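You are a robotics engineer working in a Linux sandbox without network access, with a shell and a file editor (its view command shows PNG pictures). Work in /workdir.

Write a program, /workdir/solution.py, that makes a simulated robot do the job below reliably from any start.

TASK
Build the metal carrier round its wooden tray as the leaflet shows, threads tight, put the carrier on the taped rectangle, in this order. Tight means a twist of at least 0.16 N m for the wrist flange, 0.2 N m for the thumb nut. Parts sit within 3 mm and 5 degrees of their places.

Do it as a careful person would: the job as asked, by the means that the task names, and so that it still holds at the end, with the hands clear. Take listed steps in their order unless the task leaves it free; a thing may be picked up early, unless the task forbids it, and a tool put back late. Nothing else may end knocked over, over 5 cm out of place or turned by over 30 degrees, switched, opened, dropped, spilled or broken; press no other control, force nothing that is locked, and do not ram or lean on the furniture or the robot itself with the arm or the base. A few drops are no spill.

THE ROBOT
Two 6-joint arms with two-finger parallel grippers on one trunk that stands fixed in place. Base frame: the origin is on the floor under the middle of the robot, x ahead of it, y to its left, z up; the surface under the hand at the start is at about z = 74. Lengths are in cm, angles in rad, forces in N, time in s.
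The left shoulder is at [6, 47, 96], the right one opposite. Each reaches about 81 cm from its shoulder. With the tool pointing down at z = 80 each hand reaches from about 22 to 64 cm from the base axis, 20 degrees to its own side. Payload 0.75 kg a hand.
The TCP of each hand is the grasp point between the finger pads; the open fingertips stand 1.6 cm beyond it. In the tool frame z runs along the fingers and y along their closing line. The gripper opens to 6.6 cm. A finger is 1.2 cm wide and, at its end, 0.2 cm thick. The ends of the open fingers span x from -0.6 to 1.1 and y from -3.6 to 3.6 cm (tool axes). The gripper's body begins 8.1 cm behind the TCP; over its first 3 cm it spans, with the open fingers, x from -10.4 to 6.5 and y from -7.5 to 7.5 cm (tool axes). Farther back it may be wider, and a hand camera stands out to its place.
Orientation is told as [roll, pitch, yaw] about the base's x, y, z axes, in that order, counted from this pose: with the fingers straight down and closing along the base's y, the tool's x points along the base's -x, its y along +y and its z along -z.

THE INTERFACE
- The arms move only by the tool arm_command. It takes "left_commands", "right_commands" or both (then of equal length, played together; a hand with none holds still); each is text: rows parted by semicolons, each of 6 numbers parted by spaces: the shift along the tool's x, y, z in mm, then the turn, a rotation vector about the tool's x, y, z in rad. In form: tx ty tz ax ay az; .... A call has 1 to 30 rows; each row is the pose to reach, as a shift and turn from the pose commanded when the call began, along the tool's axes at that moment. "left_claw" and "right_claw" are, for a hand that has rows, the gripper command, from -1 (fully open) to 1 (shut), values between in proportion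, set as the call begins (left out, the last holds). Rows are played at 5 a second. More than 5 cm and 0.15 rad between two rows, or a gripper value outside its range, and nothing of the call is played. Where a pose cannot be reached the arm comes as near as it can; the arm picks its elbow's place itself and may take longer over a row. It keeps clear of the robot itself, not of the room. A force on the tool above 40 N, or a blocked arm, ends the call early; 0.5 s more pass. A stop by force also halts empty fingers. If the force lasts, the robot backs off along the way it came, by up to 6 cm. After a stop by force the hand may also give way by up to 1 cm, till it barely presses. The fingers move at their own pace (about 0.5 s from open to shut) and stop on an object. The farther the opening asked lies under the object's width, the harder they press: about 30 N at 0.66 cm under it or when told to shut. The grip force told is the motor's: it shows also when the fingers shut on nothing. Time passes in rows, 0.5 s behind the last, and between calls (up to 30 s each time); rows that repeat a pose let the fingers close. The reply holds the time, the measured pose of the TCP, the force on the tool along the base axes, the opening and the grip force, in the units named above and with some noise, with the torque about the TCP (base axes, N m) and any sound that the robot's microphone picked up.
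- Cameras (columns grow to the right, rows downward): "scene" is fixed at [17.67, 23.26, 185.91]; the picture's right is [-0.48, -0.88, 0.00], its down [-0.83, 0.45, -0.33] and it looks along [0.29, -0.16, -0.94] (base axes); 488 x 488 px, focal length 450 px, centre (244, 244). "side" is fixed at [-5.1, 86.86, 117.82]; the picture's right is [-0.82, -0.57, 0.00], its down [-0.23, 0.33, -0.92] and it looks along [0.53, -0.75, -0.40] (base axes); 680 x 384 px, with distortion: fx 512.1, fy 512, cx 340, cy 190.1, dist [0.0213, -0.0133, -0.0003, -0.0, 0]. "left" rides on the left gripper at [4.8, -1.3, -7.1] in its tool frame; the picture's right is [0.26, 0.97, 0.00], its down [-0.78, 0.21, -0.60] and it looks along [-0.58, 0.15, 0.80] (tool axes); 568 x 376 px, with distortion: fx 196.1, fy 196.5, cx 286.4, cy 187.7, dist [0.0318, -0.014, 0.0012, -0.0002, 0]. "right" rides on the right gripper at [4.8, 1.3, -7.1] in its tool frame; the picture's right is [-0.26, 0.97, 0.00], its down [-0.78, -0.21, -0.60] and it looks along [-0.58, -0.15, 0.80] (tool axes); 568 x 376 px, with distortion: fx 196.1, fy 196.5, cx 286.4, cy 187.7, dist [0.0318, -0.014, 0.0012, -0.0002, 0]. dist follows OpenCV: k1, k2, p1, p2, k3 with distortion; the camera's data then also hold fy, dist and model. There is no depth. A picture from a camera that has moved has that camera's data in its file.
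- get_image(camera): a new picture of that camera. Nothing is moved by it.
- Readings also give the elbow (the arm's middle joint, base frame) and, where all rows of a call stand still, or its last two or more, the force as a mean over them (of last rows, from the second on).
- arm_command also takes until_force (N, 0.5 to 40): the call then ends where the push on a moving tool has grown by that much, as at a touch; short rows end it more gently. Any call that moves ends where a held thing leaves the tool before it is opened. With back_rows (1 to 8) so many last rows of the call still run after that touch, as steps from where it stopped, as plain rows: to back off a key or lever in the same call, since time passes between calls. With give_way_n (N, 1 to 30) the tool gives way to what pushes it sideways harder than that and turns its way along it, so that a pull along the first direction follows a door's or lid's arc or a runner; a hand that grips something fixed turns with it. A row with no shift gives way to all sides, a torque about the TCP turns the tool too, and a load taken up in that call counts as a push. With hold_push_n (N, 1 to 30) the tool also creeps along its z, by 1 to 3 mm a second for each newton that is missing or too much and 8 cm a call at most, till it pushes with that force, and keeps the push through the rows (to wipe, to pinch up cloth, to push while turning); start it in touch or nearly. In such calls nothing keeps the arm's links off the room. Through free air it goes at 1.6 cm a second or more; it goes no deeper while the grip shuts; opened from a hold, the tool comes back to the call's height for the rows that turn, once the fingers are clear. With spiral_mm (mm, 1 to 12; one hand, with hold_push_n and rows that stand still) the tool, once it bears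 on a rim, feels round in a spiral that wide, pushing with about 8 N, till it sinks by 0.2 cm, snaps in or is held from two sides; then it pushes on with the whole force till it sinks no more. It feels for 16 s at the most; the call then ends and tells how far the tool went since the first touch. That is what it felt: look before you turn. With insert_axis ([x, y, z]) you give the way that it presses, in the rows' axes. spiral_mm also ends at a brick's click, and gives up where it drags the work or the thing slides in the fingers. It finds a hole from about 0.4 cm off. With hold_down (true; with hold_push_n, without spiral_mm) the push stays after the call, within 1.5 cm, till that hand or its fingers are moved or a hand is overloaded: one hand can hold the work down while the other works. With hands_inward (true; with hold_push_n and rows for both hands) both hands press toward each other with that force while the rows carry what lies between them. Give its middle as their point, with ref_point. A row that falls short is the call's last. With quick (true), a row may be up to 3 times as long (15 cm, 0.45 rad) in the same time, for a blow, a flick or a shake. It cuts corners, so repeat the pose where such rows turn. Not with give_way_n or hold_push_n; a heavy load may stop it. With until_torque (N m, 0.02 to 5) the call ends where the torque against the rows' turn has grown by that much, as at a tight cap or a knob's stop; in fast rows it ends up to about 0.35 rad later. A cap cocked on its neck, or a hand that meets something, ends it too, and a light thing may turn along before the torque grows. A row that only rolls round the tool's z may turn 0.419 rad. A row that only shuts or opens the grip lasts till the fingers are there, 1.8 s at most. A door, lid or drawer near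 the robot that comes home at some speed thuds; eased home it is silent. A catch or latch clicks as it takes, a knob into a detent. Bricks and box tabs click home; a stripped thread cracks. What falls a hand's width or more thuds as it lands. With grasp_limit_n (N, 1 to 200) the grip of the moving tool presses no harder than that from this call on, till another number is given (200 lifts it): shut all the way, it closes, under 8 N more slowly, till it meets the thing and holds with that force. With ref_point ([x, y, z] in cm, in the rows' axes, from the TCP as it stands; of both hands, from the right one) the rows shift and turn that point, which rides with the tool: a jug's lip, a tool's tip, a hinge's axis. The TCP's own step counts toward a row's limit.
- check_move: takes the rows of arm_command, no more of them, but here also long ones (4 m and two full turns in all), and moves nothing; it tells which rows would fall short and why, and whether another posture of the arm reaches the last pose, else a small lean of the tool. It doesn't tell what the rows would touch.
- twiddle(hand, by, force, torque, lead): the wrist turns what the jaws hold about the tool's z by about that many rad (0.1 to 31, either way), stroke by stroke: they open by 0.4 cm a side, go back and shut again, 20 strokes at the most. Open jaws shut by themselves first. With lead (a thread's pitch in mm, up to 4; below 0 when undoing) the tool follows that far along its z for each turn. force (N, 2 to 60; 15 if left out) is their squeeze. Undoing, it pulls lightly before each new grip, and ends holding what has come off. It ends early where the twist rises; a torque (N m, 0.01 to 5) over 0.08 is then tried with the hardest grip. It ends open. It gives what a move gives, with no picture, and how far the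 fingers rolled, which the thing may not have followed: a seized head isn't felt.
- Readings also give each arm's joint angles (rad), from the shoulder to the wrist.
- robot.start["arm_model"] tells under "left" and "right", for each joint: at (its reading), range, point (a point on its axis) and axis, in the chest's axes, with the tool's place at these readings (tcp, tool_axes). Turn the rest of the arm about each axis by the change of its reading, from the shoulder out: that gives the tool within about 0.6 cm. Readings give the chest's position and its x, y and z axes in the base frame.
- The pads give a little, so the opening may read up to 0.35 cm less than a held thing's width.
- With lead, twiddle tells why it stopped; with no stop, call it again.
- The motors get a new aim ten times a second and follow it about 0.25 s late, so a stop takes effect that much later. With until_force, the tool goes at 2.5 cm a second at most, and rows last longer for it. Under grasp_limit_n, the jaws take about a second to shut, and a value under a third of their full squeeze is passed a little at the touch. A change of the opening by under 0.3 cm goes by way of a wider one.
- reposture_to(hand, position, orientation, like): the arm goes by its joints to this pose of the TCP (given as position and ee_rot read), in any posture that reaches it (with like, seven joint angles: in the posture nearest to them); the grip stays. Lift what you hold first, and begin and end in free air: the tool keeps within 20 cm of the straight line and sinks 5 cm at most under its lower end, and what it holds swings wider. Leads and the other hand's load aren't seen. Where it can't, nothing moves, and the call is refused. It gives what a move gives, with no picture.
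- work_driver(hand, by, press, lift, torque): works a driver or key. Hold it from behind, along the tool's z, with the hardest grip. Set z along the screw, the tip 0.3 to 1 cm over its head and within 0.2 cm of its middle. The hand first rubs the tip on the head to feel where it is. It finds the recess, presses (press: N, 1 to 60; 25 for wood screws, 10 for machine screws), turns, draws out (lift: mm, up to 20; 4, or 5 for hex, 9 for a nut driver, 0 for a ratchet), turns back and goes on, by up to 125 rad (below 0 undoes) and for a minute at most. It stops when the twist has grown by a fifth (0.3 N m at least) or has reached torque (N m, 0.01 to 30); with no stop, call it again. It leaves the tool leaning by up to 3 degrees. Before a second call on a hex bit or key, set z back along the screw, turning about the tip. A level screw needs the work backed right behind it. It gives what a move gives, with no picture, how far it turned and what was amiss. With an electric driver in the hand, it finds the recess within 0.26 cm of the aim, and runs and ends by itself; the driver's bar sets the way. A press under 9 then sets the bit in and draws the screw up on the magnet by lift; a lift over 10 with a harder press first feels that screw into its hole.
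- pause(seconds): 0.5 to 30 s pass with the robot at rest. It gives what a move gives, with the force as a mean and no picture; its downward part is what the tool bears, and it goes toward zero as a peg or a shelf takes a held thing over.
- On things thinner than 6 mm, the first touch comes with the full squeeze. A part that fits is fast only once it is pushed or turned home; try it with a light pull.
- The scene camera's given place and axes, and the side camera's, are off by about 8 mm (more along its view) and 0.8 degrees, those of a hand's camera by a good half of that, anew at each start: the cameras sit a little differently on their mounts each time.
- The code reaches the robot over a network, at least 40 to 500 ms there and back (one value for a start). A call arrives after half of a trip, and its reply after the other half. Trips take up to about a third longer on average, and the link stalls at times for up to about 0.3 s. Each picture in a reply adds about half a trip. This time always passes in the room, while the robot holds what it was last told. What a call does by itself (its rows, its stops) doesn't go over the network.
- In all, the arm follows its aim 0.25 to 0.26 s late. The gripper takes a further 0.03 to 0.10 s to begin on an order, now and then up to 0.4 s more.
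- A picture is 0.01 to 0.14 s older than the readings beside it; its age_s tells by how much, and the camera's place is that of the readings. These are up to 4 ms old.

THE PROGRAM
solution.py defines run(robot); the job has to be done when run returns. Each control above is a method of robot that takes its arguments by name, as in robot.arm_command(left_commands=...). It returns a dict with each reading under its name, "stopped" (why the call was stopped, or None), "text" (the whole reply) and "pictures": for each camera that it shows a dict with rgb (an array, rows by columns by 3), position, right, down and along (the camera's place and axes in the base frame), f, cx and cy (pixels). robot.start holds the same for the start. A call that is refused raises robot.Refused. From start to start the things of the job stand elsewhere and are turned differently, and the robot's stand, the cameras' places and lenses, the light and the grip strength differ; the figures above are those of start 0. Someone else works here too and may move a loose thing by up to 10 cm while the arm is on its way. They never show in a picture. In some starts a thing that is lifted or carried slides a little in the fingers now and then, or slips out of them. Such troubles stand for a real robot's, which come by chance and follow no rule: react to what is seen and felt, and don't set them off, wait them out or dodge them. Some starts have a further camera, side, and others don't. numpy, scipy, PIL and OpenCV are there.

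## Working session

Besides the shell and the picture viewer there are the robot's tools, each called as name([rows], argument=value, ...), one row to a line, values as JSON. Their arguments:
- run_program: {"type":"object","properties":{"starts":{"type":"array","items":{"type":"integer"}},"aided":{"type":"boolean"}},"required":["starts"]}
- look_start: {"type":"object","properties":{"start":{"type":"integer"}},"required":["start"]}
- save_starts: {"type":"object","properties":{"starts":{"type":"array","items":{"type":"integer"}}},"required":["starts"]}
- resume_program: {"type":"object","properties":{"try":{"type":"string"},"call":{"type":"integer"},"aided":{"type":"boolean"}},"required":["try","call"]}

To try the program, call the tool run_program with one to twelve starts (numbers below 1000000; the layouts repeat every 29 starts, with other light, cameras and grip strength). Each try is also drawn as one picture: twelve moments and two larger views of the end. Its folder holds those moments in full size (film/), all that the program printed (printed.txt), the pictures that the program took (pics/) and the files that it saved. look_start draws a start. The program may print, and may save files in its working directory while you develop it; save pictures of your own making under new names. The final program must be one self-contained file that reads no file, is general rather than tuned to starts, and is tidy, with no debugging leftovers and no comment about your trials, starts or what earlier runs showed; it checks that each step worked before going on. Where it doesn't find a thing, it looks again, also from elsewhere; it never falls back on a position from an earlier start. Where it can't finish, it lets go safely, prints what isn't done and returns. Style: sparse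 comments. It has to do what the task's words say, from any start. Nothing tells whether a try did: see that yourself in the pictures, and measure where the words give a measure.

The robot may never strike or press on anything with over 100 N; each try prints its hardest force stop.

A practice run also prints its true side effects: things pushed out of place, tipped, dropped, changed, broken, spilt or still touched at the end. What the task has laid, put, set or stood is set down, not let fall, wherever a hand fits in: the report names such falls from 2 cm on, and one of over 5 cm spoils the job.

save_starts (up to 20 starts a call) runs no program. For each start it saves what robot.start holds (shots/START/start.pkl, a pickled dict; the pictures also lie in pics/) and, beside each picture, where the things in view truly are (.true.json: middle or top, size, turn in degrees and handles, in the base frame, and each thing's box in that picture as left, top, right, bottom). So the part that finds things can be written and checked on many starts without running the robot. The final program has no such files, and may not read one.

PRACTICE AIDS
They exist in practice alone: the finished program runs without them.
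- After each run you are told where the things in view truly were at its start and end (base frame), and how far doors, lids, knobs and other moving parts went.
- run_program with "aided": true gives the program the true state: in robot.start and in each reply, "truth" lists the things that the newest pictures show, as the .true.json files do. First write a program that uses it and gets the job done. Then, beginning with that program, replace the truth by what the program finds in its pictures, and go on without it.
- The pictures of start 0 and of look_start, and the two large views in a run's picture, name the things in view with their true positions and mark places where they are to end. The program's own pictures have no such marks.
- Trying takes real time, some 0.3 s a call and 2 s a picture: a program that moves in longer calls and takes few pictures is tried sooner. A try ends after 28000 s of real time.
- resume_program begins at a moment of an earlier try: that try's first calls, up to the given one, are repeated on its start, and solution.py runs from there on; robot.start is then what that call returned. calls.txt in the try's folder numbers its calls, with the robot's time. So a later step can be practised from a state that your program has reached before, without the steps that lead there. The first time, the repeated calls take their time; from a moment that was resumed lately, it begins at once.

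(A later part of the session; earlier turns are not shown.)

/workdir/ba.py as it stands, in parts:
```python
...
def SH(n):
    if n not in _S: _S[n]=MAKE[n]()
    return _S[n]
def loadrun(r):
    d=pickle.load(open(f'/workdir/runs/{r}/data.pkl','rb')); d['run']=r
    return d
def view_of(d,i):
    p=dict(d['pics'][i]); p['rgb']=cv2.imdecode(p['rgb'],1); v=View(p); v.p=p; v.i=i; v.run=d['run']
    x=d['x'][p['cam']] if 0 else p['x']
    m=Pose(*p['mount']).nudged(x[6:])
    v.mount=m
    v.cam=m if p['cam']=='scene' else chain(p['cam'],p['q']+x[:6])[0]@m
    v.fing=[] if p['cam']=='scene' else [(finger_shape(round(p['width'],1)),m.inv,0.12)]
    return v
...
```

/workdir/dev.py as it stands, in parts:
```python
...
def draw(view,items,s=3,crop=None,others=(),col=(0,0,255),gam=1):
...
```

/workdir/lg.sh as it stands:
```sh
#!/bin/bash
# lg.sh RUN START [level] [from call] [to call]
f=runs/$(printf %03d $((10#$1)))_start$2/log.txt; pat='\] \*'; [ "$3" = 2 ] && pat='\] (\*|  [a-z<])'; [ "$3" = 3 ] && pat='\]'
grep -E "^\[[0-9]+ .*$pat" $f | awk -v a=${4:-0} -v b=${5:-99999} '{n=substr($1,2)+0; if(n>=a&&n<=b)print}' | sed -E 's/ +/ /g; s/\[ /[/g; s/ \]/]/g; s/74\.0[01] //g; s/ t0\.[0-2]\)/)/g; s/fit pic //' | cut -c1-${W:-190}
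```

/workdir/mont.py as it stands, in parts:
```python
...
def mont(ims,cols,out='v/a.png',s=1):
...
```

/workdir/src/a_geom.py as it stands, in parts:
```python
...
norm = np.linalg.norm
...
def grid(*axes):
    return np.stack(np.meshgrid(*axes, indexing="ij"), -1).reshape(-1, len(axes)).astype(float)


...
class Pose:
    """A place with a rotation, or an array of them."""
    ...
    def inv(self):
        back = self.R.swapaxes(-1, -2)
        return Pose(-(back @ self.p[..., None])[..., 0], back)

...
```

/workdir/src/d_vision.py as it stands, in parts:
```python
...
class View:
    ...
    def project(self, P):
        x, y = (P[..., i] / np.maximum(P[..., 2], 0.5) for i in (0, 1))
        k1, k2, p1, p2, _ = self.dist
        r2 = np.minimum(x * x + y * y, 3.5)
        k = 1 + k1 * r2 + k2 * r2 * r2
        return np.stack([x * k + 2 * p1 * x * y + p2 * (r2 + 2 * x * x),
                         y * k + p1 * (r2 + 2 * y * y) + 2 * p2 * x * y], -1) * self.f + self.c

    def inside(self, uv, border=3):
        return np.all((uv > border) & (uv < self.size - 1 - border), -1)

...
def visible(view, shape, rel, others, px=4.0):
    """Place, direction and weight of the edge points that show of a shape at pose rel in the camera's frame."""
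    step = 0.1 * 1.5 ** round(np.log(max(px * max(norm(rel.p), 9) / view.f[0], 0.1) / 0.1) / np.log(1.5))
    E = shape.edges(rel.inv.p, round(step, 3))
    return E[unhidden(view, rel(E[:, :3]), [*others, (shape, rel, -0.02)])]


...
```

View /workdir/runs/008_start0/film.png

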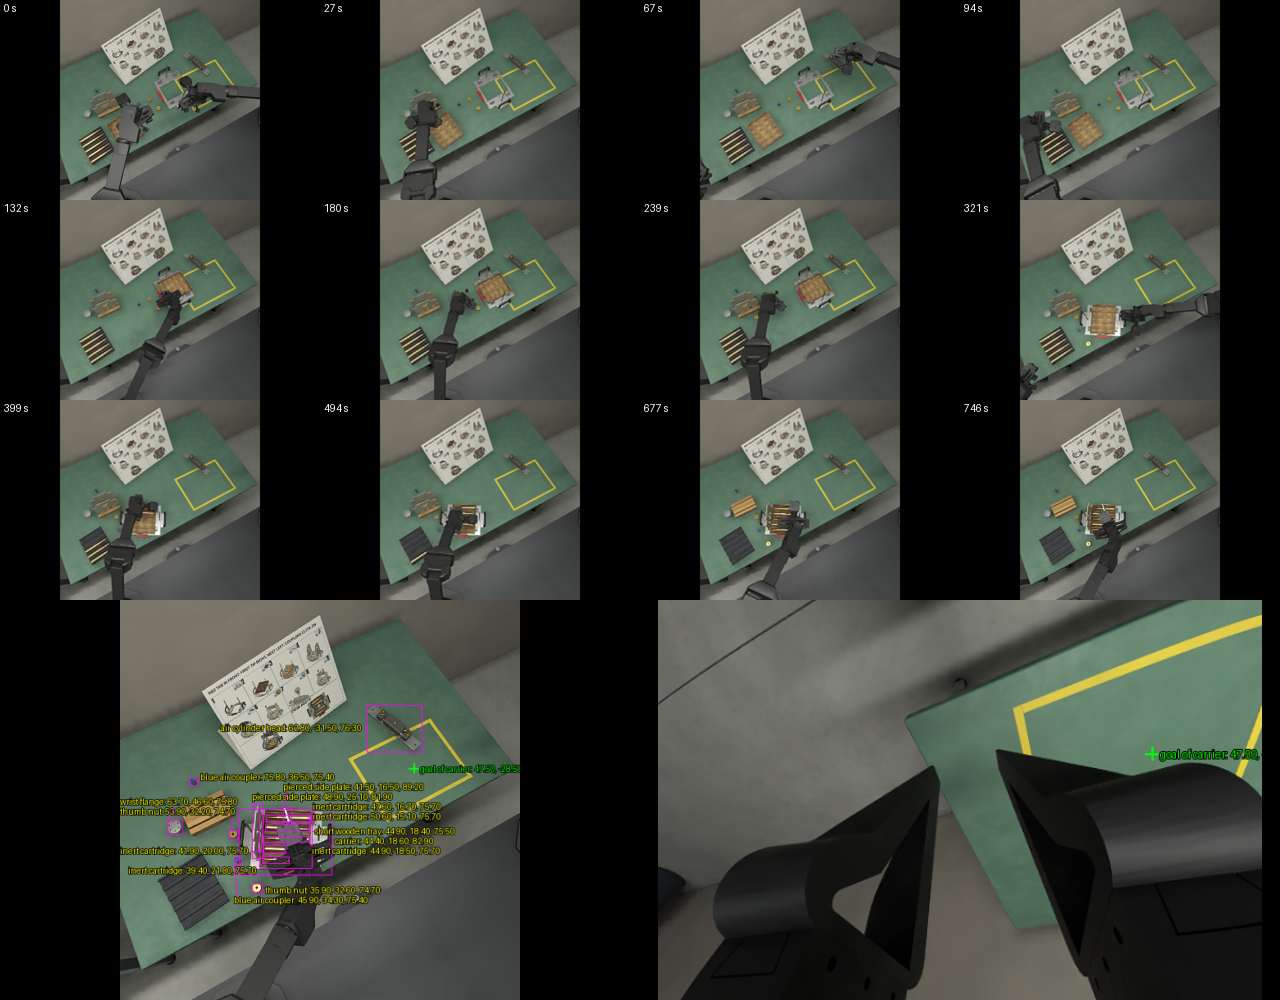

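```bash
cd /workdir && ./lg.sh 8 4 3 40 | head -60; echo; ./lg.sh 8 8 3 40 100 | head -50
```

```text
[41 97s p18] 17 left pad sh0.95 ti0.77 pa0.71 off0.9 d [0.04 0.12 0.05] [0. -0. -0.6]
[41 97s p18] 17 left cartridge sh0.70 ti0.84 pa1.00 off1.2 d [-0.01 -0.19 0.05] [0. 0. -0.6]
[41 97s p18] 17 left cartridge sh0.99 ti0.99 pa1.00 off0.5 d [0.01 0.01 -0.02] [-0.3 -0. -0.1]
[41 97s p18] 17 left cartridge sh0.70 ti0.87 pa1.00 off1.2 d [-0.06 -0.2 0.01] [-0.1 0. -0.]
[41 97s p18] 17 left cartridge sh0.99 ti0.95 pa1.00 off0.6 d [0. -0. -0.03] [-0.4 -0.1 -0.2]
[41 97s p18] 17 left cartridge sh0.65 ti0.82 pa0.79 off1.4 d [-0.11 -0.09 -0.01] [-0.2 -0. 1.4]
[41 97s p18] 17 left cartridge sh0.97 ti0.96 pa0.96 off0.6 d [-0.01 -0. -0.02] [-0.4 -0.1 0.1]
[41 97s p18] 17 left cartridge sh0.63 ti0.99 pa0.67 off1.1 d [-0.1 0.09 0.02] [0.1 0. 1.]
[41 97s p18] 17 left cartridge sh0.96 ti0.92 pa0.87 off0.8 d [-0.03 -0. -0.03] [-0.6 -0.1 -0.1]
[41 97s p18] 17 left cartridge sh0.66 ti0.94 pa0.60 off1.1 d [-0.05 -0.05 -0.] [0.3 0. 1.2]
[41 97s p18] 17 left cartridge sh0.95 ti0.70 pa0.83 off0.9 d [-0. 0.02 -0.04] [-0.6 -0.1 -0.4]
[41 97s p18] * STEP 1 room for the tray
[41 97s p18] * STEP 2 the tray
[41 97s p18] * take left tray (42.79 30.79 y98.2) lean0 skew0 cost0.0
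[44 103s p19] 18 left tray sh0.80 ti1.00 pa0.37 off1.2 d [-0.04 0.17 0.01] [0.1 -0.2 0.2]
[46 105s p19] settle True 1 [-0.09 0.11 0.03|0.1 0.1 -0.0]
[47 107s p19] settle True 0 [0.03 -0.06 0.10|-0.1 -0.2 0.2]
[50 111s p20] 19 left tray sh0.74 ti1.00 pa0.25 off1.6 d [-0.08 -0.01 -0.12] [-0.1 0.7 0.]
[50 111s p20] taken w0.32 F[-1. 0. -8.] inhand [-0.09 0.09 0.24|-0.7 -0.3 0.1] T[-25.9 -5.3 3.9] y9 t1
[52 124s p21] 20 left carrier sh1.00 ti1.00 pa0.02 off0.3 d [-0.07 0.04 0.] [0. 0. -0.]
[52 124s p21] * TROUBLE the carrier is not where it should be measure<sight<align<lay<install<persist
[54 128s p22] 21 left carrier sh0.97 ti1.00 pa0.13 off0.4 d [-0.06 -0.06 0.] [-0. 0. -0.3]
[56 130s p23] 22 left carrier sh0.97 ti1.00 pa0.26 off0.3 d [-0.05 -0.02 -0.] [0. 0. -0.2]
[58 135s p24] 23 left carrier sh1.00 ti0.98 pa0.02 off0.3 d [-0.06 0.06 0.] [0. 0. -0.]
[58 135s p24] * TROUBLE the carrier is not where it should be measure<sight<align<lay<install<persist
[60 139s p25] 24 left carrier sh0.98 ti0.84 pa0.25 off0.3 d [-0.02 0.05 0.] [0. 0. 0.1]
[62 143s p26] 25 left carrier sh1.00 ti0.97 pa0.02 off0.1 d [-0.02 0.03 0.] [0. 0. -0.]
[62 143s p26] * TROUBLE the carrier is not where it should be measure<sight<align<lay<install<persist
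[64 147s p27] 26 left carrier sh0.98 ti0.92 pa0.25 off0.2 d [-0.03 -0.02 0.] [-0. -0. 0.2]
[66 151s p28] 27 left carrier sh1.00 ti1.00 pa0.02 off0.3 d [-0.02 0.06 0.] [0. 0. -0.1]
[66 151s p28] * TROUBLE the carrier is not where it should be measure<sight<align<lay<install<persist
[68 157s p29] 28 left carrier sh0.97 ti0.88 pa0.21 off0.1 d [0.03 -0.01 -0.] [0. -0. 0.]
[70 159s p30] 29 left carrier sh0.97 ti1.00 pa0.16 off0.2 d [-0.01 -0.04 0.] [-0. 0. -0.2]
[72 162s p31] hunt 30 carrier NO {'ease': 0.0}
[74 165s p32] hunt 31 carrier NO {'ease': 0.0}
[76 171s p33] hunt 32 carrier (47.15 7.37 y-82.7) {'ease': 0.0}
[78 177s p34] 33 left carrier sh0.95 ti0.97 pa0.51 off0.8 d [0.03 -0.12 0.05] [-0.1 -0. 0.2]
[80 185s p35] 34 left carrier sh1.00 ti0.98 pa0.02 off0.2 d [-0.04 0.04 0.] [0. 0. -0.2]
[80 185s p35] * TROUBLE the carrier is not where it should be measure<sight<align<lay<install<persist
[82 189s p36] 35 left carrier sh0.97 ti0.98 pa0.40 off0.2 d [0.03 0.03 0.] [-0. -0. -0.1]
[84 193s p37] 36 left carrier sh1.00 ti0.98 pa0.02 off0.2 d [-0.04 0.02 0.] [0. 0. -0.1]
[84 193s p37] Traceback (most recent call last):
[84 193s p37] real 276 cpu 32
[84 193s p37] left x [0.41 -0.22 0.19 -0.45 -1.77 -3.73] [-0.06 0.42 -0.01] [0.1 -0.22 -0.09] stick [0.2 0.8 0.5 0.4 1. 0.2]
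[84 193s p37] right x [-1.53 -0.41 0.18 3.46 0.6 1.18] [0.04 -0.32 -0.31] [-0.24 0.24 0.03] stick [-0.1 -0.3 -0.4 0.2 1. 0.3]

[41 95s p18] hunt 17 nut NO {'ease': 0.0}
[43 98s p19] hunt 18 nut NO {'ease': 0.0}
[45 102s p20] hunt 19 nut NO {'ease': 0.0}
[48 108s p21] hunt 20 nut (43.77 -28.96 y0.0) {'ease': 0.0}
[50 112s p22] 21 right nut sh1.00 ti0.90 pa1.00 off0.2 d [0.08 -0.02 -0.] [-0. -0. 0.]
[52 116s p23] hunt 22 nut NO {'ease': 0.0}
[55 120s p24] hunt 23 nut NO {'ease': 0.0}
[57 125s p25] hunt 24 nut NO {'ease': 0.0}
[59 128s p26] hunt 25 nut NO {'ease': 0.0}
[61 131s p27] hunt 26 nut NO {'ease': 0.0}
[64 138s p28] hunt 27 nut (52.04 2.77 y0.0) {'ease': 0.0}
[66 142s p29] 28 right nut sh0.98 ti1.00 pa1.00 off0.4 d [-0.15 -0.04 -0.01] [-0. 0. -0.1]
[68 147s p30] 29 right head sh0.95 ti1.00 pa0.80 off1.4 d [0.35 0.16 0.07] [-0. -0. -0.]
[71 156s p31] 30 left coupler sh0.92 ti1.00 pa1.00 off0.2 d [-0.07 0.02 -0.01] [0. -0. 0.]
[74 165s p32] 31 right coupler sh0.95 ti1.00 pa1.00 off0.4 d [0.15 -0.1 -0.] [-0. -0. -0.]
[77 172s p33] 32 left pad sh0.93 ti0.76 pa0.58 off2.9 d [-0.27 0.02 0.03] [0.1 -0. -3.4]
[77 172s p33] 32 left cartridge sh0.64 ti0.90 pa0.87 off1.6 d [-0.06 0.17 -0.04] [0.4 -0. -1.5]
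[77 172s p33] 32 left cartridge sh0.90 ti0.94 pa0.99 off1.0 d [0.11 0.11 0.] [0.2 -0.1 0.8]
[77 172s p33] 32 left cartridge sh0.64 ti0.92 pa0.90 off1.4 d [-0.07 0.16 -0.06] [0.3 -0. -1.1]
[77 172s p33] 32 left cartridge sh0.85 ti0.97 pa1.00 off0.7 d [0.06 0.08 -0.] [0.2 -0.1 0.7]
[77 172s p33] 32 left cartridge sh0.67 ti0.88 pa1.00 off0.9 d [0.04 0.19 -0.03] [0.2 -0.1 -0.1]
[77 172s p33] 32 left cartridge sh0.92 ti0.98 pa1.00 off0.5 d [0.04 0.09 0.01] [0.1 -0. 0.3]
[77 172s p33] 32 left cartridge sh0.64 ti0.87 pa1.00 off0.8 d [0.04 0.17 -0.01] [0. -0. 0.2]
[77 172s p33] 32 left cartridge sh0.94 ti1.00 pa1.00 off0.4 d [0. 0.05 0.03] [0.1 0. 0.2]
[77 172s p33] 32 left cartridge sh0.54 ti0.98 pa0.49 off2.0 d [0.16 0.14 0.] [0.1 -0.1 2.2]
[77 172s p33] 32 left cartridge sh0.91 ti0.99 pa0.52 off0.5 d [0.01 0.08 0.01] [0.1 -0. 0.4]
[79 174s p34] 33 left pad sh0.93 ti0.81 pa0.63 off0.3 d [-0.01 0.04 0.01] [0.1 -0. 0.]
[79 174s p34] 33 left cartridge sh0.58 ti0.98 pa0.50 off1.9 d [0.16 0.08 0.01] [0.2 -0.1 2.1]
[79 174s p34] 33 left cartridge sh0.95 ti0.99 pa0.58 off0.2 d [-0.01 -0.02 0.01] [-0. 0. 0.2]
[81 176s p35] 34 left pad sh0.93 ti0.81 pa0.67 off0.4 d [-0.01 0.01 0.03] [0. -0. -0.]
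[81 176s p35] 34 left cartridge sh0.64 ti0.94 pa0.61 off1.3 d [0.09 -0.01 0.01] [-0. -0. 1.5]
[81 176s p35] 34 left cartridge sh0.96 ti0.96 pa0.75 off0.3 d [-0.03 -0.02 0.] [0. 0. 0.3]
[81 176s p35] * STEP 1 room for the tray
[81 176s p35] * STEP 2 the tray
[81 176s p35] * take left tray (37.80 15.85 73.99 y95.7) lean-30 skew0 cost2.3
[84 182s p36] 35 left tray sh0.75 ti0.90 pa0.57 off2.0 d [0.14 -0.37 0.08] [-0.3 0. -0.1]
[85 184s p36] settle True 0 [0.06 0.08 -0.01|-0.1 -0.1 0.1]
[88 189s p36] settle True 2 [0.07 -0.01 0.01|0.1 0.1 0.3]
[89 190s p36] * TROUBLE the fingers miss the tray grasp<take<fetch<install<persist
[91 194s p36] * take left tray (37.84 15.70 74.02 y95.7) lean-30 skew0 cost2.3
[93 195s p37] 36 left tray sh0.76 ti0.90 pa0.58 off1.0 d [-0. -0.27 -0.01] [-0.1 -0.1 0.1]
[94 198s p37] settle True 0 [0.03 0.10 -0.07|0.1 -0.2 0.0]
[98 203s p37] settle True 3 [0.06 -0.01 0.03|-0.0 -0.4 -0.2]
```

```bash
cd /workdir && ./lg.sh 8 12 2 | cut -c1-150 | grep -v -E "aligned|sight cartridge" | head -70; echo; ./lg.sh 8 16 3 | grep -E "nut" | head -30
```

```text
[0 0s p0] * STEP 0 finding the parts
[39 99s p17] * STEP 1 room for the tray
[39 99s p17] * STEP 2 the tray
[39 99s p17] * take left tray (34.28 24.90 y93.0) lean-15 skew0 cost0.2
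[47 113s p19] taken w0.37 F[1. 0. -10.] inhand [-0.05 -0.02 0.15|0.8 -0.6 0.2] T[-27.77 -3.69 3.9] y-2 t1
[50 141s p20] sight tray [-0.06 0.05 3.47|-0.3 0.1 0.5] w0.37 F[2. -2. 3.] T[-0.04 0.01 5.] y-180 t1
[52 143s p21] sight tray [-0.25 -0.03 2.47|0.1 0.1 0.4] w0.37 F[2. -2. 4.] T[-0.25 -0.08 3.9] y-180 t1
[54 145s p22] sight tray [-0.19 -0.14 2.35|-0.2 0.2 -0.1] w0.37 F[-9. 15. 1.] T[-0.16 -0.18 3.8] y-180 t1
[63 173s p22] lower True calls 5 [-0.06 -0.06 0.01|-0.1 0.1 0.2] w0.32 F[-0. 1. 9.]
[64 173s p23] * TROUBLE the carrier is not where it should be measure<sight<lay<install<persist
[69 187s p25] sight tray [-0.18 0.05 3.68|0.0 -0.0 0.3] w0.31 F[3. -2. 3.] T[-0.13 0.11 5.1] y-180 t1
[71 189s p26] sight tray [0.11 0.07 2.83|0.1 -0.6 0.1] w0.31 F[0. -1. 4.] T[0.17 0.09 4.3] y-180 t1
[76 199s p26] lower True calls 3 [0.05 -0.15 0.03|-0.3 0.1 0.1] w0.31 F[2. -3. 5.]
[77 199s p27] sight tray [-0.07 0.12 0.12|0.5 0.0 0.4] w0.31 F[2. -3. 5.] T[0.07 0.1 1.5] y-180 t0
[81 204s p28] * installed tray [0.12 0.17 0.10|0.6 0.1 0.8] T[0.07 0.1 1.5] y-180 t0
[81 204s p28] * STEP 3 room for building
[83 211s p29] * take left nut (25.21 6.36 y-0.1) lean0 skew0 cost0.0
[91 227s p31] taken w2.50 F[-0. -1. -10.] inhand [0. 0.03 0.15] T[-9.76 -14.7 3.9] y148 t0
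[98 241s p33] * set_down nut (50.00 19.50 y0.0) -> (50.14 19.28 74.04 y-0.8)
[114 274s p37] * drag (40.66 -2.17 y-84.9) for (33.50 16.50 y-100.1) -> (33.86 16.41 74.03 y-99.0) [([33.9, 16.5, 82.9], -99.0)]
[114 274s p37] * STEP 4 the cartridges
[114 274s p37] * take left cartridge (41.20 41.73 75.41 y-90.5) lean0 skew0 cost0.0
[121 287s p39] taken w1.70 F[-2. -1. -10.] inhand [-0.02 0.03 0.1] T[-25.96 3.39 4.3] y101 t91
[129 311s p41] lower True calls 3 [0.04 0.04 -0.08|0.2 -0.1 -0.0] w1.70 F[-5. 9. 12.]
[134 316s p43] * installed cartridge [-0.04 0.26 -0.09|0.0 -1.5 0.4] T[0.23 -6.64 1.7] y93 t91
[134 316s p43] * take left cartridge (37.79 41.81 75.51 y-90.2) lean0 skew0 cost0.1
[146 340s p45] taken w1.77 F[0. 0. -11.] inhand [-0.08 0.04 0.09] T[-25.56 0.21 4.3] y101 t91
[146 340s p45] * TROUBLE the left arm has no free way go<travel<bring<install<persist
[146 340s p45] * TROUBLE the left arm has no free way go<travel<bring<install<persist
[156 384s p47] lower True calls 3 [-0.01 -0.13 -0.01|-0.3 -0.1 -0.3] w1.77 F[-6. 7. 9.]
[161 390s p49] * installed cartridge [-0.14 -0.16 -0.04|0.0 0.5 -0.3] T[0.31 -3.28 1.7] y-88 t91
[161 390s p49] * take left cartridge (34.37 41.74 75.48 y-90.3) lean-15 skew0 cost0.2
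[172 413s p51] taken w1.75 F[-1. 2. -11.] inhand [0.02 0.03 0.16] T[-25.14 -3.06 4.4] y101 t90
[179 428s p53] lower True calls 3 [0.10 -0.03 0.08|-0.1 -0.4 0.2] w1.75 F[-4. 5. 8.]
[184 433s p55] * TROUBLE the cartridge does not sit right install<persist
[185 436s p55] * take left cartridge (33.85 16.20 75.74 y-98.6 t0.9) lean0 skew0 cost0.0
[196 457s p57] taken w1.81 F[-0. -0. -8.] inhand [-0.09 0.07 0.13] T[0.25 0.25 4.6] y93 t91
[204 470s p59] lower True calls 3 [0.03 -0.01 -0.04|-0.1 0.1 0.1] w1.81 F[-7. 6. 8.]
[209 475s p61] * installed cartridge [-0.08 0.07 -0.08|-0.0 0.3 0.2] T[-0.03 0.11 1.7] y92 t91
[209 475s p61] * take left cartridge (31.05 41.75 75.39 y-90.4) lean-15 skew0 cost0.3
[221 502s p63] taken w1.73 F[-1. 1. -11.] inhand [-0.06 0.04 0.24] T[-24.51 -6.4 4.4] y101 t91
[230 523s p65] lower True calls 3 [0.15 -0.09 0.02|-0.4 -0.4 -0.1] w1.73 F[-4. 4. 8.]
[235 529s p67] * TROUBLE the cartridge does not sit right install<persist
[235 529s p67] * take left cartridge (37.32 15.85 75.74 y80.1 t1.7) lean0 skew0 cost0.0
[246 549s p69] taken w1.78 F[-1. 1. -9.] inhand [-0.1 0.06 0.25] T[0.13 3.57 4.5] y-88 t91
[256 574s p71] lower True calls 5 [0.12 0.01 0.02|-0.2 -0.1 0.1] w1.78 F[-6. 8. 8.]
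[265 589s p74] lower True calls 3 [-0.02 -0.03 -0.04|0.0 0.2 -0.3] w1.78 F[-8. 10. 9.]
[270 595s p76] * TROUBLE the cartridge does not sit right install<persist
[270 595s p76] * take left cartridge (37.33 15.50 75.79 y80.0 t0.5) lean0 skew0 cost0.0
[277 608s p77] <arm_command> stopped in row 11 (left hand): the held thing left the tool; the commanded pose is now the measured one
[277 608s p77] * TROUBLE the cartridge has slipped out check_hold<take<fetch<install<persist

[3 7s p1] hunt 0 nut NO {'ease': 0.0}
[3 7s p1] hunt 0 nut NO {'ease': 0.0}
[3 7s p1] hunt 0 nut NO {'ease': 0.1}
[3 7s p1] hunt 0 nut NO {'ease': 0.1}
[6 28s p2] hunt 1 nut NO {'ease': 0.0}
[6 28s p2] hunt 1 nut NO {'ease': 0.0}
[6 28s p2] hunt 1 nut NO {'ease': 0.2}
[6 28s p2] hunt 1 nut NO {'ease': 0.2}
[9 40s p3] hunt 2 nut NO {'ease': 0.0}
[9 40s p3] hunt 2 nut NO {'ease': 0.0}
[9 40s p3] hunt 2 nut NO {'ease': 0.30000000000000004}
[9 40s p3] hunt 2 nut NO {'ease': 0.30000000000000004}
[113 258s p49] hunt 48 nut NO {'ease': 0.0}
[115 262s p50] hunt 49 nut NO {'ease': 0.0}
[117 268s p51] hunt 50 nut NO {'ease': 0.0}
[119 271s p52] hunt 51 nut NO {'ease': 0.0}
[121 274s p53] hunt 52 nut NO {'ease': 0.0}
[124 281s p54] hunt 53 nut NO {'ease': 0.0}
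[126 284s p55] hunt 54 nut NO {'ease': 0.0}
[128 288s p56] hunt 55 nut (56.49 1.48 y-0.0) {'ease': 0.0}
[130 291s p57] 56 right nut sh0.99 ti1.00 pa1.00 off0.2 d [0.03 0.06 0.] [0. -0. 0.]
[132 297s p58] hunt 57 nut NO {'ease': 0.0}
[135 301s p59] hunt 58 nut NO {'ease': 0.0}
[137 306s p60] hunt 59 nut NO {'ease': 0.0}
[139 309s p61] hunt 60 nut NO {'ease': 0.0}
[141 312s p62] hunt 61 nut NO {'ease': 0.0}
[144 317s p63] hunt 62 nut NO {'ease': 0.0}
[146 320s p64] hunt 63 nut NO {'ease': 0.0}
[148 324s p65] hunt 64 nut NO {'ease': 0.0}
[151 332s p66] hunt 65 nut NO {'ease': 0.0}
```

```bash
cd /workdir && cat ba.py | head -30; cat mont.py; ./lg.sh 8 8 3 98 | head -40; ./lg.sh 8 12 3 176 184;  ./lg.sh 8 12 3 228 236; ./lg.sh 8 12 3 262 282
```

```text
from dev import *
import inspect
from scipy.spatial import cKDTree
MAKE=dict(leaflet=leaflet_shape,rectangle=tape_shape,carrier=carrier_shape,tray=tray_shape,pad=pad_shape,rack=rack_shape,head=head_shape,flange=flange_shape,nut=nut_shape,coupler=coupler_shape,cartridge=cartridge_shape,plate=plate_shape)
_S={}
def SH(n):
    if n not in _S: _S[n]=MAKE[n]()
    return _S[n]
def loadrun(r):
    d=pickle.load(open(f'/workdir/runs/{r}/data.pkl','rb')); d['run']=r
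    return d
def view_of(d,i):
    p=dict(d['pics'][i]); p['rgb']=cv2.imdecode(p['rgb'],1); v=View(p); v.p=p; v.i=i; v.run=d['run']
    x=d['x'][p['cam']] if 0 else p['x']
    m=Pose(*p['mount']).nudged(x[6:])
    v.mount=m
    v.cam=m if p['cam']=='scene' else chain(p['cam'],p['q']+x[:6])[0]@m
    v.fing=[] if p['cam']=='scene' else [(finger_shape(round(p['width'],1)),m.inv,0.12)]
    return v
def others_of(v,skip,rel=None):
    out=list(v.fing)
    fix=Pose() if rel is None else rel@(v.cam.inv@Pose(*v.p['state'][skip][1])).inv
    for j,(n,T) in enumerate(v.p['state']):
        if T is not None and j!=skip and len(SH(n).solids) and norm(T[0]-v.cam.p)<50: out.append((SH(n),fix@v.cam.inv@Pose(*T),0.06))
    return out
def collect(runs,name,far=28,part=.3):
    out=[]
    for r in runs:
        d=loadrun(r)
        for i,p in enumerate(d['pics']):
import pickle,cv2,numpy as np,sys
def mont(ims,cols,out='v/a.png',s=1):
    ims=[cv2.resize(i,None,fx=s,fy=s,interpolation=cv2.INTER_CUBIC) if s!=1 else i for i in ims]
    H=max(i.shape[0] for i in ims);W=max(i.shape[1] for i in ims)
    ims=list(ims)
    while len(ims)%cols: ims.append(ims[-1]*0)
    rows=[]
    for k in range(0,len(ims),cols):
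        H=max(i.shape[0] for i in ims[k:k+cols]); rows.append(np.hstack([cv2.copyMakeBorder(i,0,H-i.shape[0],0,W-i.shape[1],0) for i in ims[k:k+cols]]))
    cv2.imwrite(out,np.vstack(rows))
def lab(im,t):
    im=np.ascontiguousarray(im); cv2.putText(im,str(t),(3,14),0,0.5,(0,255,255),1); return im
[98 203s p37] settle True 3 [0.06 -0.01 0.03|-0.0 -0.4 -0.2]
[101 208s p38] 37 left tray sh0.72 ti0.95 pa0.41 off1.4 d [-0.06 -0.07 0.] [-0.5 0.3 -0.4]
[101 208s p38] taken w0.35 F[0. -1. -8.] inhand [0.25 -0.08 0.22|1.1 0.0 -0.1] T[27.17 -2.47 3.9] y-176 t1
[101 208s p38] * TROUBLE the left arm has no free way go<travel<bring<install<persist
[104 247s p39] 38 left carrier sh0.87 ti0.50 pa0.07 off1.5 d [0.14 -0.31 0.06] [-0.1 -0. -0.3]
[104 247s p39] 38 left tray sh0.72 ti0.95 pa0.42 off0.7 d [-0.03 0.01 -0.06] [0.1 0.4 -0.]
[104 247s p39] sight tray [0.20 0.19 3.46|0.3 -0.2 0.2] w0.35 F[2. -3. 2.] T[0.32 0.19 4.7] y-180 t1
[106 250s p40] 39 left carrier sh0.81 ti0.50 pa0.06 off0.3 d [-0. -0.06 0.01] [-0. 0. -0.2]
[106 250s p40] 39 left tray sh0.73 ti0.95 pa0.42 off0.2 d [-0.01 0.01 0.] [-0. 0. -0.]
[106 250s p40] sight tray [-0.07 0.02 2.59|0.2 -0.1 0.3] w0.35 F[-5. 12. 2.] T[0.01 -0. 3.9] y-180 t0
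[110 256s p40] settle False 4 [0.08 0.10 -0.01|0.2 -0.1 0.0]
[110 256s p40] aligned [0.11 -0.08 2.55|-0.1 -0.2 0.0]
[114 275s p40] lower False calls 4 [0.16 -0.27 1.29|-0.5 -0.1 0.4] w0.35 F[9. -19. -5.]
[116 277s p41] 40 left carrier sh0.84 ti0.50 pa0.06 off0.3 d [0.02 -0.06 0.01] [-0. -0. -0.1]
[116 277s p41] 40 left tray sh0.43 ti0.95 pa0.41 off3.2 d [0.02 0.12 0.17] [-1. -1.1 1.5]
[116 277s p41] 40 left tray sh0.69 ti0.91 pa0.38 off1.8 d [-0.21 -0.12 0.2] [-6.9 0.2 2.2]
[116 277s p41] sight tray [-0.27 0.13 2.61|0.5 6.7 2.8] w0.35 F[-0. 3. -9.] T[-0.19 -0.1 3.7] y-179 t8
[119 283s p42] 41 left carrier sh0.86 ti0.50 pa0.06 off0.6 d [-0.02 -0.06 0.01] [-0. 0. -0.5]
[119 283s p42] * TROUBLE the carrier is not where it should be measure<sight<align<lay<install<persist
[124 301s p43] 42 right carrier sh0.94 ti0.95 pa0.84 off0.6 d [-0.04 0.14 0.02] [0. 0. 0.1]
[128 323s p44] 43 left carrier sh0.86 ti0.50 pa0.06 off0.5 d [0.02 -0.1 0.01] [-0. 0. -0.3]
[128 323s p44] 43 left tray sh0.68 ti0.95 pa0.38 off0.4 d [0.01 0. -0.04] [-0.1 0.2 -0.1]
[128 323s p44] sight tray [-0.04 0.18 3.51|0.5 -0.3 0.2] w0.35 F[1. -4. 2.] T[-0.09 0. 4.6] y178 t1
[130 325s p45] 44 left carrier sh0.83 ti0.50 pa0.06 off0.6 d [-0.04 -0.06 0.02] [-0. 0.1 -0.4]
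[130 325s p45] * TROUBLE the carrier is not where it should be measure<sight<align<lay<install<persist
[135 347s p46] 45 right carrier sh0.94 ti0.92 pa0.97 off0.2 d [-0.05 -0. -0.01] [0. -0. 0.1]
[139 378s p47] 46 left carrier sh0.89 ti0.50 pa0.06 off0.3 d [0.03 -0.01 0.01] [-0. 0. -0.3]
[139 378s p47] 46 left tray sh0.68 ti0.94 pa0.38 off0.4 d [-0.01 0.03 0.01] [0. 0. -0.]
[139 378s p47] sight tray [-0.04 0.23 3.59|0.3 -0.1 0.1] w0.35 F[1. -5. 3.] T[-0.19 0.1 4.7] y178 t1
[141 380s p48] 47 left carrier sh0.85 ti0.50 pa0.06 off0.6 d [-0.02 -0.09 0.01] [-0. 0. -0.4]
[141 380s p48] * TROUBLE the carrier is not where it should be measure<sight<align<lay<install<persist
[146 403s p49] 48 right carrier sh0.93 ti0.95 pa0.98 off0.6 d [-0.02 0.13 0.02] [0.1 0. -0.]
[150 424s p50] 49 left carrier sh0.86 ti0.50 pa0.06 off0.5 d [0.01 -0.07 0.01] [-0. 0. -0.3]
[150 424s p50] 49 left tray sh0.69 ti0.95 pa0.38 off0.5 d [0.01 0.07 -0.] [0.1 -0. 0.1]
[150 424s p50] sight tray [-0.08 0.15 3.57|0.4 -0.2 0.5] w0.35 F[1. -4. 3.] T[-0.3 -0. 4.7] y179 t1
[152 427s p51] 50 left carrier sh0.82 ti0.50 pa0.06 off0.6 d [-0.03 -0.02 0.02] [0. 0.1 -0.4]
[152 427s p51] Traceback (most recent call last):
[152 427s p51] real 580 cpu 109
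[152 427s p51] left x [0.02 -0.19 0.34 -1.77 1.11 -0.71] [-0.1 0.25 -0.23] [-0.2 -0.02 0.06] stick [-0.3 -0.2 -0. 0.2 0.2 0.9]
[152 427s p51] right x [1.01 -0.25 0.35 -1.45 -0.96 -1.48] [-0.45 -0.22 0.83] [0.29 0.02 0.12] stick [-0.1 1. -1.1 0.2 -0.6 0.7]
[176 421s p53] 52 left carrier sh0.94 ti0.96 pa0.08 off1.7 d [-0.04 0.45 0.02] [0. -0.1 0.3]
[176 421s p53] 52 left tray sh0.88 ti0.78 pa0.37 off0.5 d [0. -0.01 0.01] [-0.1 0. 0.]
[176 421s p53] 52 left cartridge sh0.97 ti1.00 pa0.73 off0.2 d [0. -0. 0.02] [0. -0. -0.]
[176 421s p53] sight cartridge [0.02 0.09 2.11|-0.0 0.3 0.0] w1.75 F[2. -2. 3.] T[0.1 -0.08 3.8] y93 t91
[176 421s p53] settle True 0 [0.07 -0.06 -0.14|0.3 -0.0 0.0]
[176 421s p53] aligned [0.02 0.09 2.11|-0.0 0.3 0.0]
[179 428s p53] lower True calls 3 [0.10 -0.03 0.08|-0.1 -0.4 0.2] w1.75 F[-4. 5. 8.]
[180 428s p54] 53 left carrier sh0.96 ti0.97 pa0.09 off1.6 d [-0.03 0.31 0.06] [0.1 -0.1 0.4]
[180 428s p54] 53 left tray sh0.82 ti0.90 pa0.33 off1.0 d [-0.01 -0.02 0.02] [-0.2 -0. -0.2]
[180 428s p54] 53 left cartridge sh0.97 ti0.99 pa0.72 off0.3 d [-0. 0. -0.] [0.2 -0. -0.1]
[180 428s p54] sight cartridge [0.08 0.24 0.02|-0.0 0.3 0.3] w1.75 F[-4. 5. 8.] T[0.17 0.14 1.7] y92 t91
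[184 433s p55] 54 left carrier sh0.92 ti1.00 pa0.11 off2.0 d [-0.09 0.35 0.07] [0.1 -0.2 0.4]
[184 433s p55] 54 left tray sh0.85 ti0.73 pa0.45 off1.0 d [-0.06 0.04 0.01] [0.1 0.1 0.2]
[184 433s p55] 54 left cartridge sh0.95 ti1.00 pa0.88 off1.5 d [0.13 -0.13 -0.04] [-0. 0. 0.1]
[184 433s p55] * TROUBLE the cartridge does not sit right install<persist
[230 523s p65] lower True calls 3 [0.15 -0.09 0.02|-0.4 -0.4 -0.1] w1.73 F[-4. 4. 8.]
[231 523s p66] 65 left carrier sh0.98 ti1.00 pa0.04 off0.8 d [0.03 -0. -0.04] [0.1 -0. -0.2]
[231 523s p66] 65 left tray sh0.82 ti0.81 pa0.25 off0.8 d [0.02 0.01 0.01] [0.1 0.1 -0.]
[231 523s p66] 65 left cartridge sh0.95 ti0.95 pa0.65 off0.7 d [-0.01 0.02 0.04] [0.1 -0. -0.4]
[231 523s p66] sight cartridge [0.12 -0.20 0.04|0.0 0.3 -0.4] w1.73 F[-4. 4. 8.] T[0.13 3.57 1.7] y-88 t91
[235 529s p67] 66 left carrier sh0.98 ti1.00 pa0.05 off1.0 d [0.01 -0.09 -0.04] [0.1 -0. -0.2]
[235 529s p67] 66 left tray sh0.90 ti0.81 pa0.32 off1.8 d [-0.17 -0.09 0.01] [0.2 -0.1 0.2]
[235 529s p67] 66 left cartridge sh0.90 ti0.98 pa0.80 off1.5 d [0.17 0.15 -0.01] [0.2 -0. -0.2]
[235 529s p67] * TROUBLE the cartridge does not sit right install<persist
[235 529s p67] * take left cartridge (37.32 15.85 75.74 y80.1 t1.7) lean0 skew0 cost0.0
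[262 583s p74] settle True 1 [-0.09 0.09 0.08|0.2 0.0 0.0]
[262 583s p74] aligned [0.11 0.09 2.34|0.0 -0.2 0.0]
[265 589s p74] lower True calls 3 [-0.02 -0.03 -0.04|0.0 0.2 -0.3] w1.78 F[-8. 10. 9.]
[266 589s p75] 74 left carrier sh0.87 ti1.00 pa0.11 off0.6 d [0.05 -0.03 0.02] [-0.1 -0. 0.2]
[266 589s p75] 74 left tray sh0.84 ti0.86 pa0.38 off1.6 d [0.03 -0.04 -0.03] [-0.2 0.2 0.]
[266 589s p75] 74 left cartridge sh0.90 ti0.99 pa0.74 off0.4 d [-0.01 -0. 0.03] [-0.2 0. -0.1]
[266 589s p75] sight cartridge [-0.11 -0.09 -0.02|0.0 0.1 -0.3] w1.78 F[-8. 10. 9.] T[0.35 3.51 1.7] y-89 t90
[270 595s p76] 75 left carrier sh0.90 ti1.00 pa0.19 off1.1 d [0.01 -0.03 0.01] [0.1 -0.1 -0.1]
[270 595s p76] 75 left tray sh0.89 ti0.88 pa0.50 off1.0 d [-0.01 0.03 0.05] [0.1 -0.1 0.]
[270 595s p76] 75 left cartridge sh0.86 ti1.00 pa0.78 off2.4 d [0.13 -0.16 -0.11] [-0.4 0.1 -0.]
[270 595s p76] * TROUBLE the cartridge does not sit right install<persist
[270 595s p76] * take left cartridge (37.33 15.50 75.79 y80.0 t0.5) lean0 skew0 cost0.0
[273 598s p77] 76 left carrier sh0.91 ti1.00 pa0.27 off2.1 d [0.01 -0.01 -0.03] [0.3 -0. -0.1]
[273 598s p77] 76 left tray sh0.92 ti0.84 pa0.48 off1.0 d [-0.01 0.02 0.02] [0.1 -0.1 -0.]
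[273 598s p77] 76 left cartridge sh0.89 ti1.00 pa0.80 off2.4 d [-0.03 -0.29 0.06] [0.6 -0.1 0.]
[274 600s p77] settle True 0 [-0.05 0.03 0.10|-0.2 -0.1 0.1]
[275 602s p77] settle True 0 [0.07 0.01 0.03|-0.0 -0.2 -0.2]
[277 608s p77] <arm_command> stopped in row 11 (left hand): the held thing left the tool; the commanded pose is now the measured one
[277 608s p77] * TROUBLE the cartridge has slipped out check_hold<take<fetch<install<persist
[280 611s p78] hunt 77 cartridge NO {'ease': 0.0}
[282 613s p79] hunt 78 cartridge NO {'ease': 0.0}
```

```bash
cd /workdir && cat > vw.py <<'EOF'
# vw.py RUN:START:pic[,pic..][:r|a|c] ... [s=scale] [c=cols]   r raw, a all believed things, default = fits; add z to crop to the last fit
from ba import *
def show(spec,s):
    run,st,pics,*mode=spec.split(':'); mode=(mode or [''])[0]; d=loadrun('%03d_start%s'%(int(run),st)); out=[]
    for i in map(int,pics.split(',')):
        v=view_of(d,i); S=v.p['state']
        fits={f['i']:f for f in v.p['fits']}
        items=[(SH(S[j][0]),Pose(*f['rel'])) for j,f in fits.items()]
        if 'a' in mode: items=[(SH(n),v.cam.inv@Pose(*T)) for n,T in S if T is not None]
        if 'l' in mode: items=items[-1:]
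        crop=None
        if 'z' in mode:
            sh,rel=items[-1]; uv=v.project(rel(visible(v,sh,rel,v.fing)[:,:3])); a=np.maximum(uv.min(0)-25,0).astype(int); b=(uv.max(0)+25).astype(int); crop=(*a,*b)
        out.append(lab(draw(v,[] if 'r' in mode else items,s,crop,v.fing,col=(255,255,0),gam=.75),'%s p%d'%(st,i)))
    return out
if __name__=='__main__':
    o=dict(a.split('=') for a in sys.argv[1:] if '=' in a)
    ims=[i for a in sys.argv[1:] if '=' not in a for i in show(a,int(o.get('s',1)))]
    mont(ims,int(o.get('c',min(len(ims),3 if o.get('s','1')=='1' else 2))))
EOF
python vw.py 8:12:53,54,77 8:8:38,40 8:0:88 8:4:20 8:8:0:r 8:16:0:r
```

```text
(no output)
```

View /workdir/v/a.png

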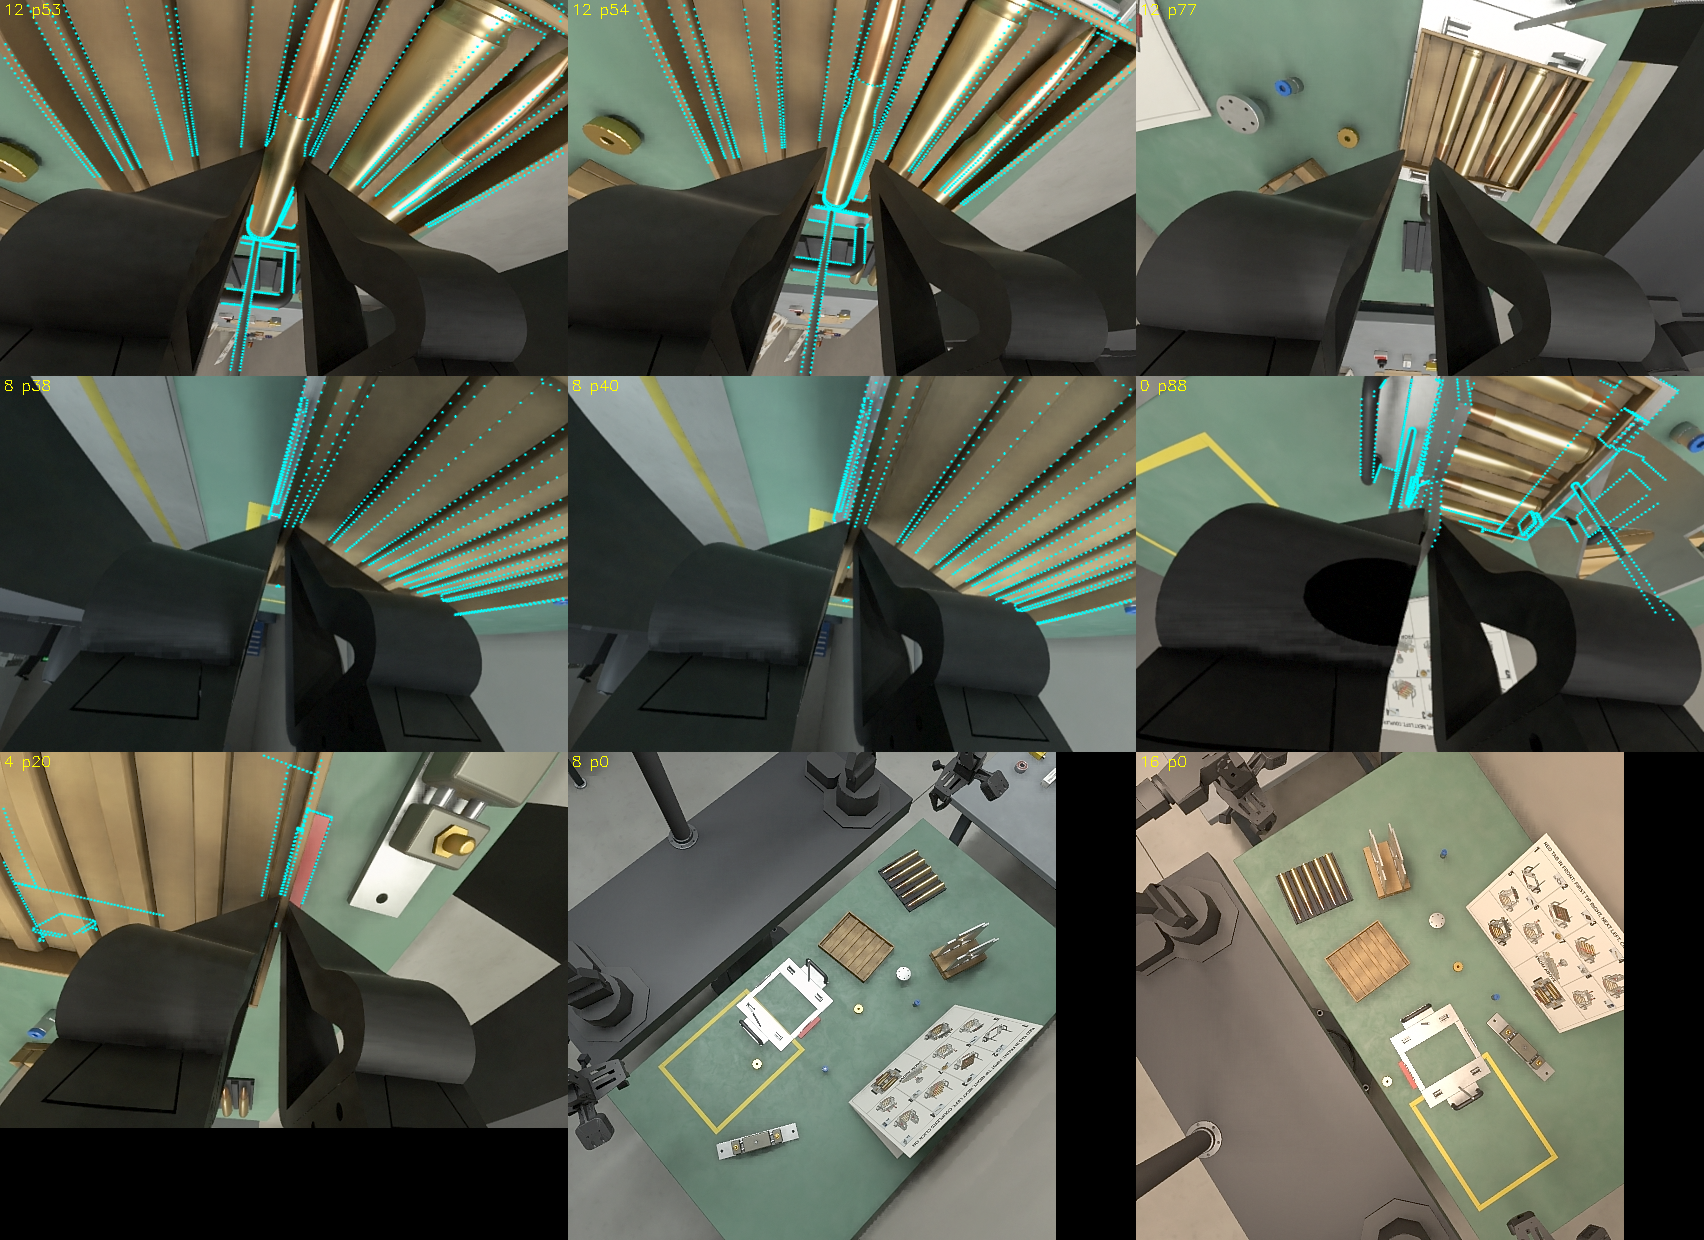

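```bash
cd /workdir && python - <<'EOF'
from ba import *
d=loadrun('008_start0'); ims=[]
for i in (81,83,87,90):
    v=view_of(d,i); f=[f for f in v.p['fits'] if v.p['state'][f['i']][0]=='plate'][-1]
    ims.append(lab(draw(v,[],3,(215,0,345,200),gam=.7),i)); ims.append(draw(v,[(SH('plate'),Pose(*f['rel']))],3,(215,0,345,200),v.fing,gam=.7))
mont(ims,4)
d=loadrun('008_start0'); ims=[]
for i in range(3,46):
    v=view_of(d,i)
    if v.p['cam']=='scene': continue
    T=v.cam.inv@Pose(*v.p['state'][2][1])
    for c in grid((-8.1,8.1),(-6,6),[1.5]):
        P=T(c); uv=v.project(P)
        if P[2]>3 and norm(P)<21 and v.inside(uv,35) and uv[1]<170: 
            u=uv.astype(int); ims.append(lab(draw(v,[],4,(u[0]-34,u[1]-34,u[0]+34,u[1]+34)),i))
print(len(ims)); mont(ims[:12],6,'v/b.png')
EOF
```

```text
10
```

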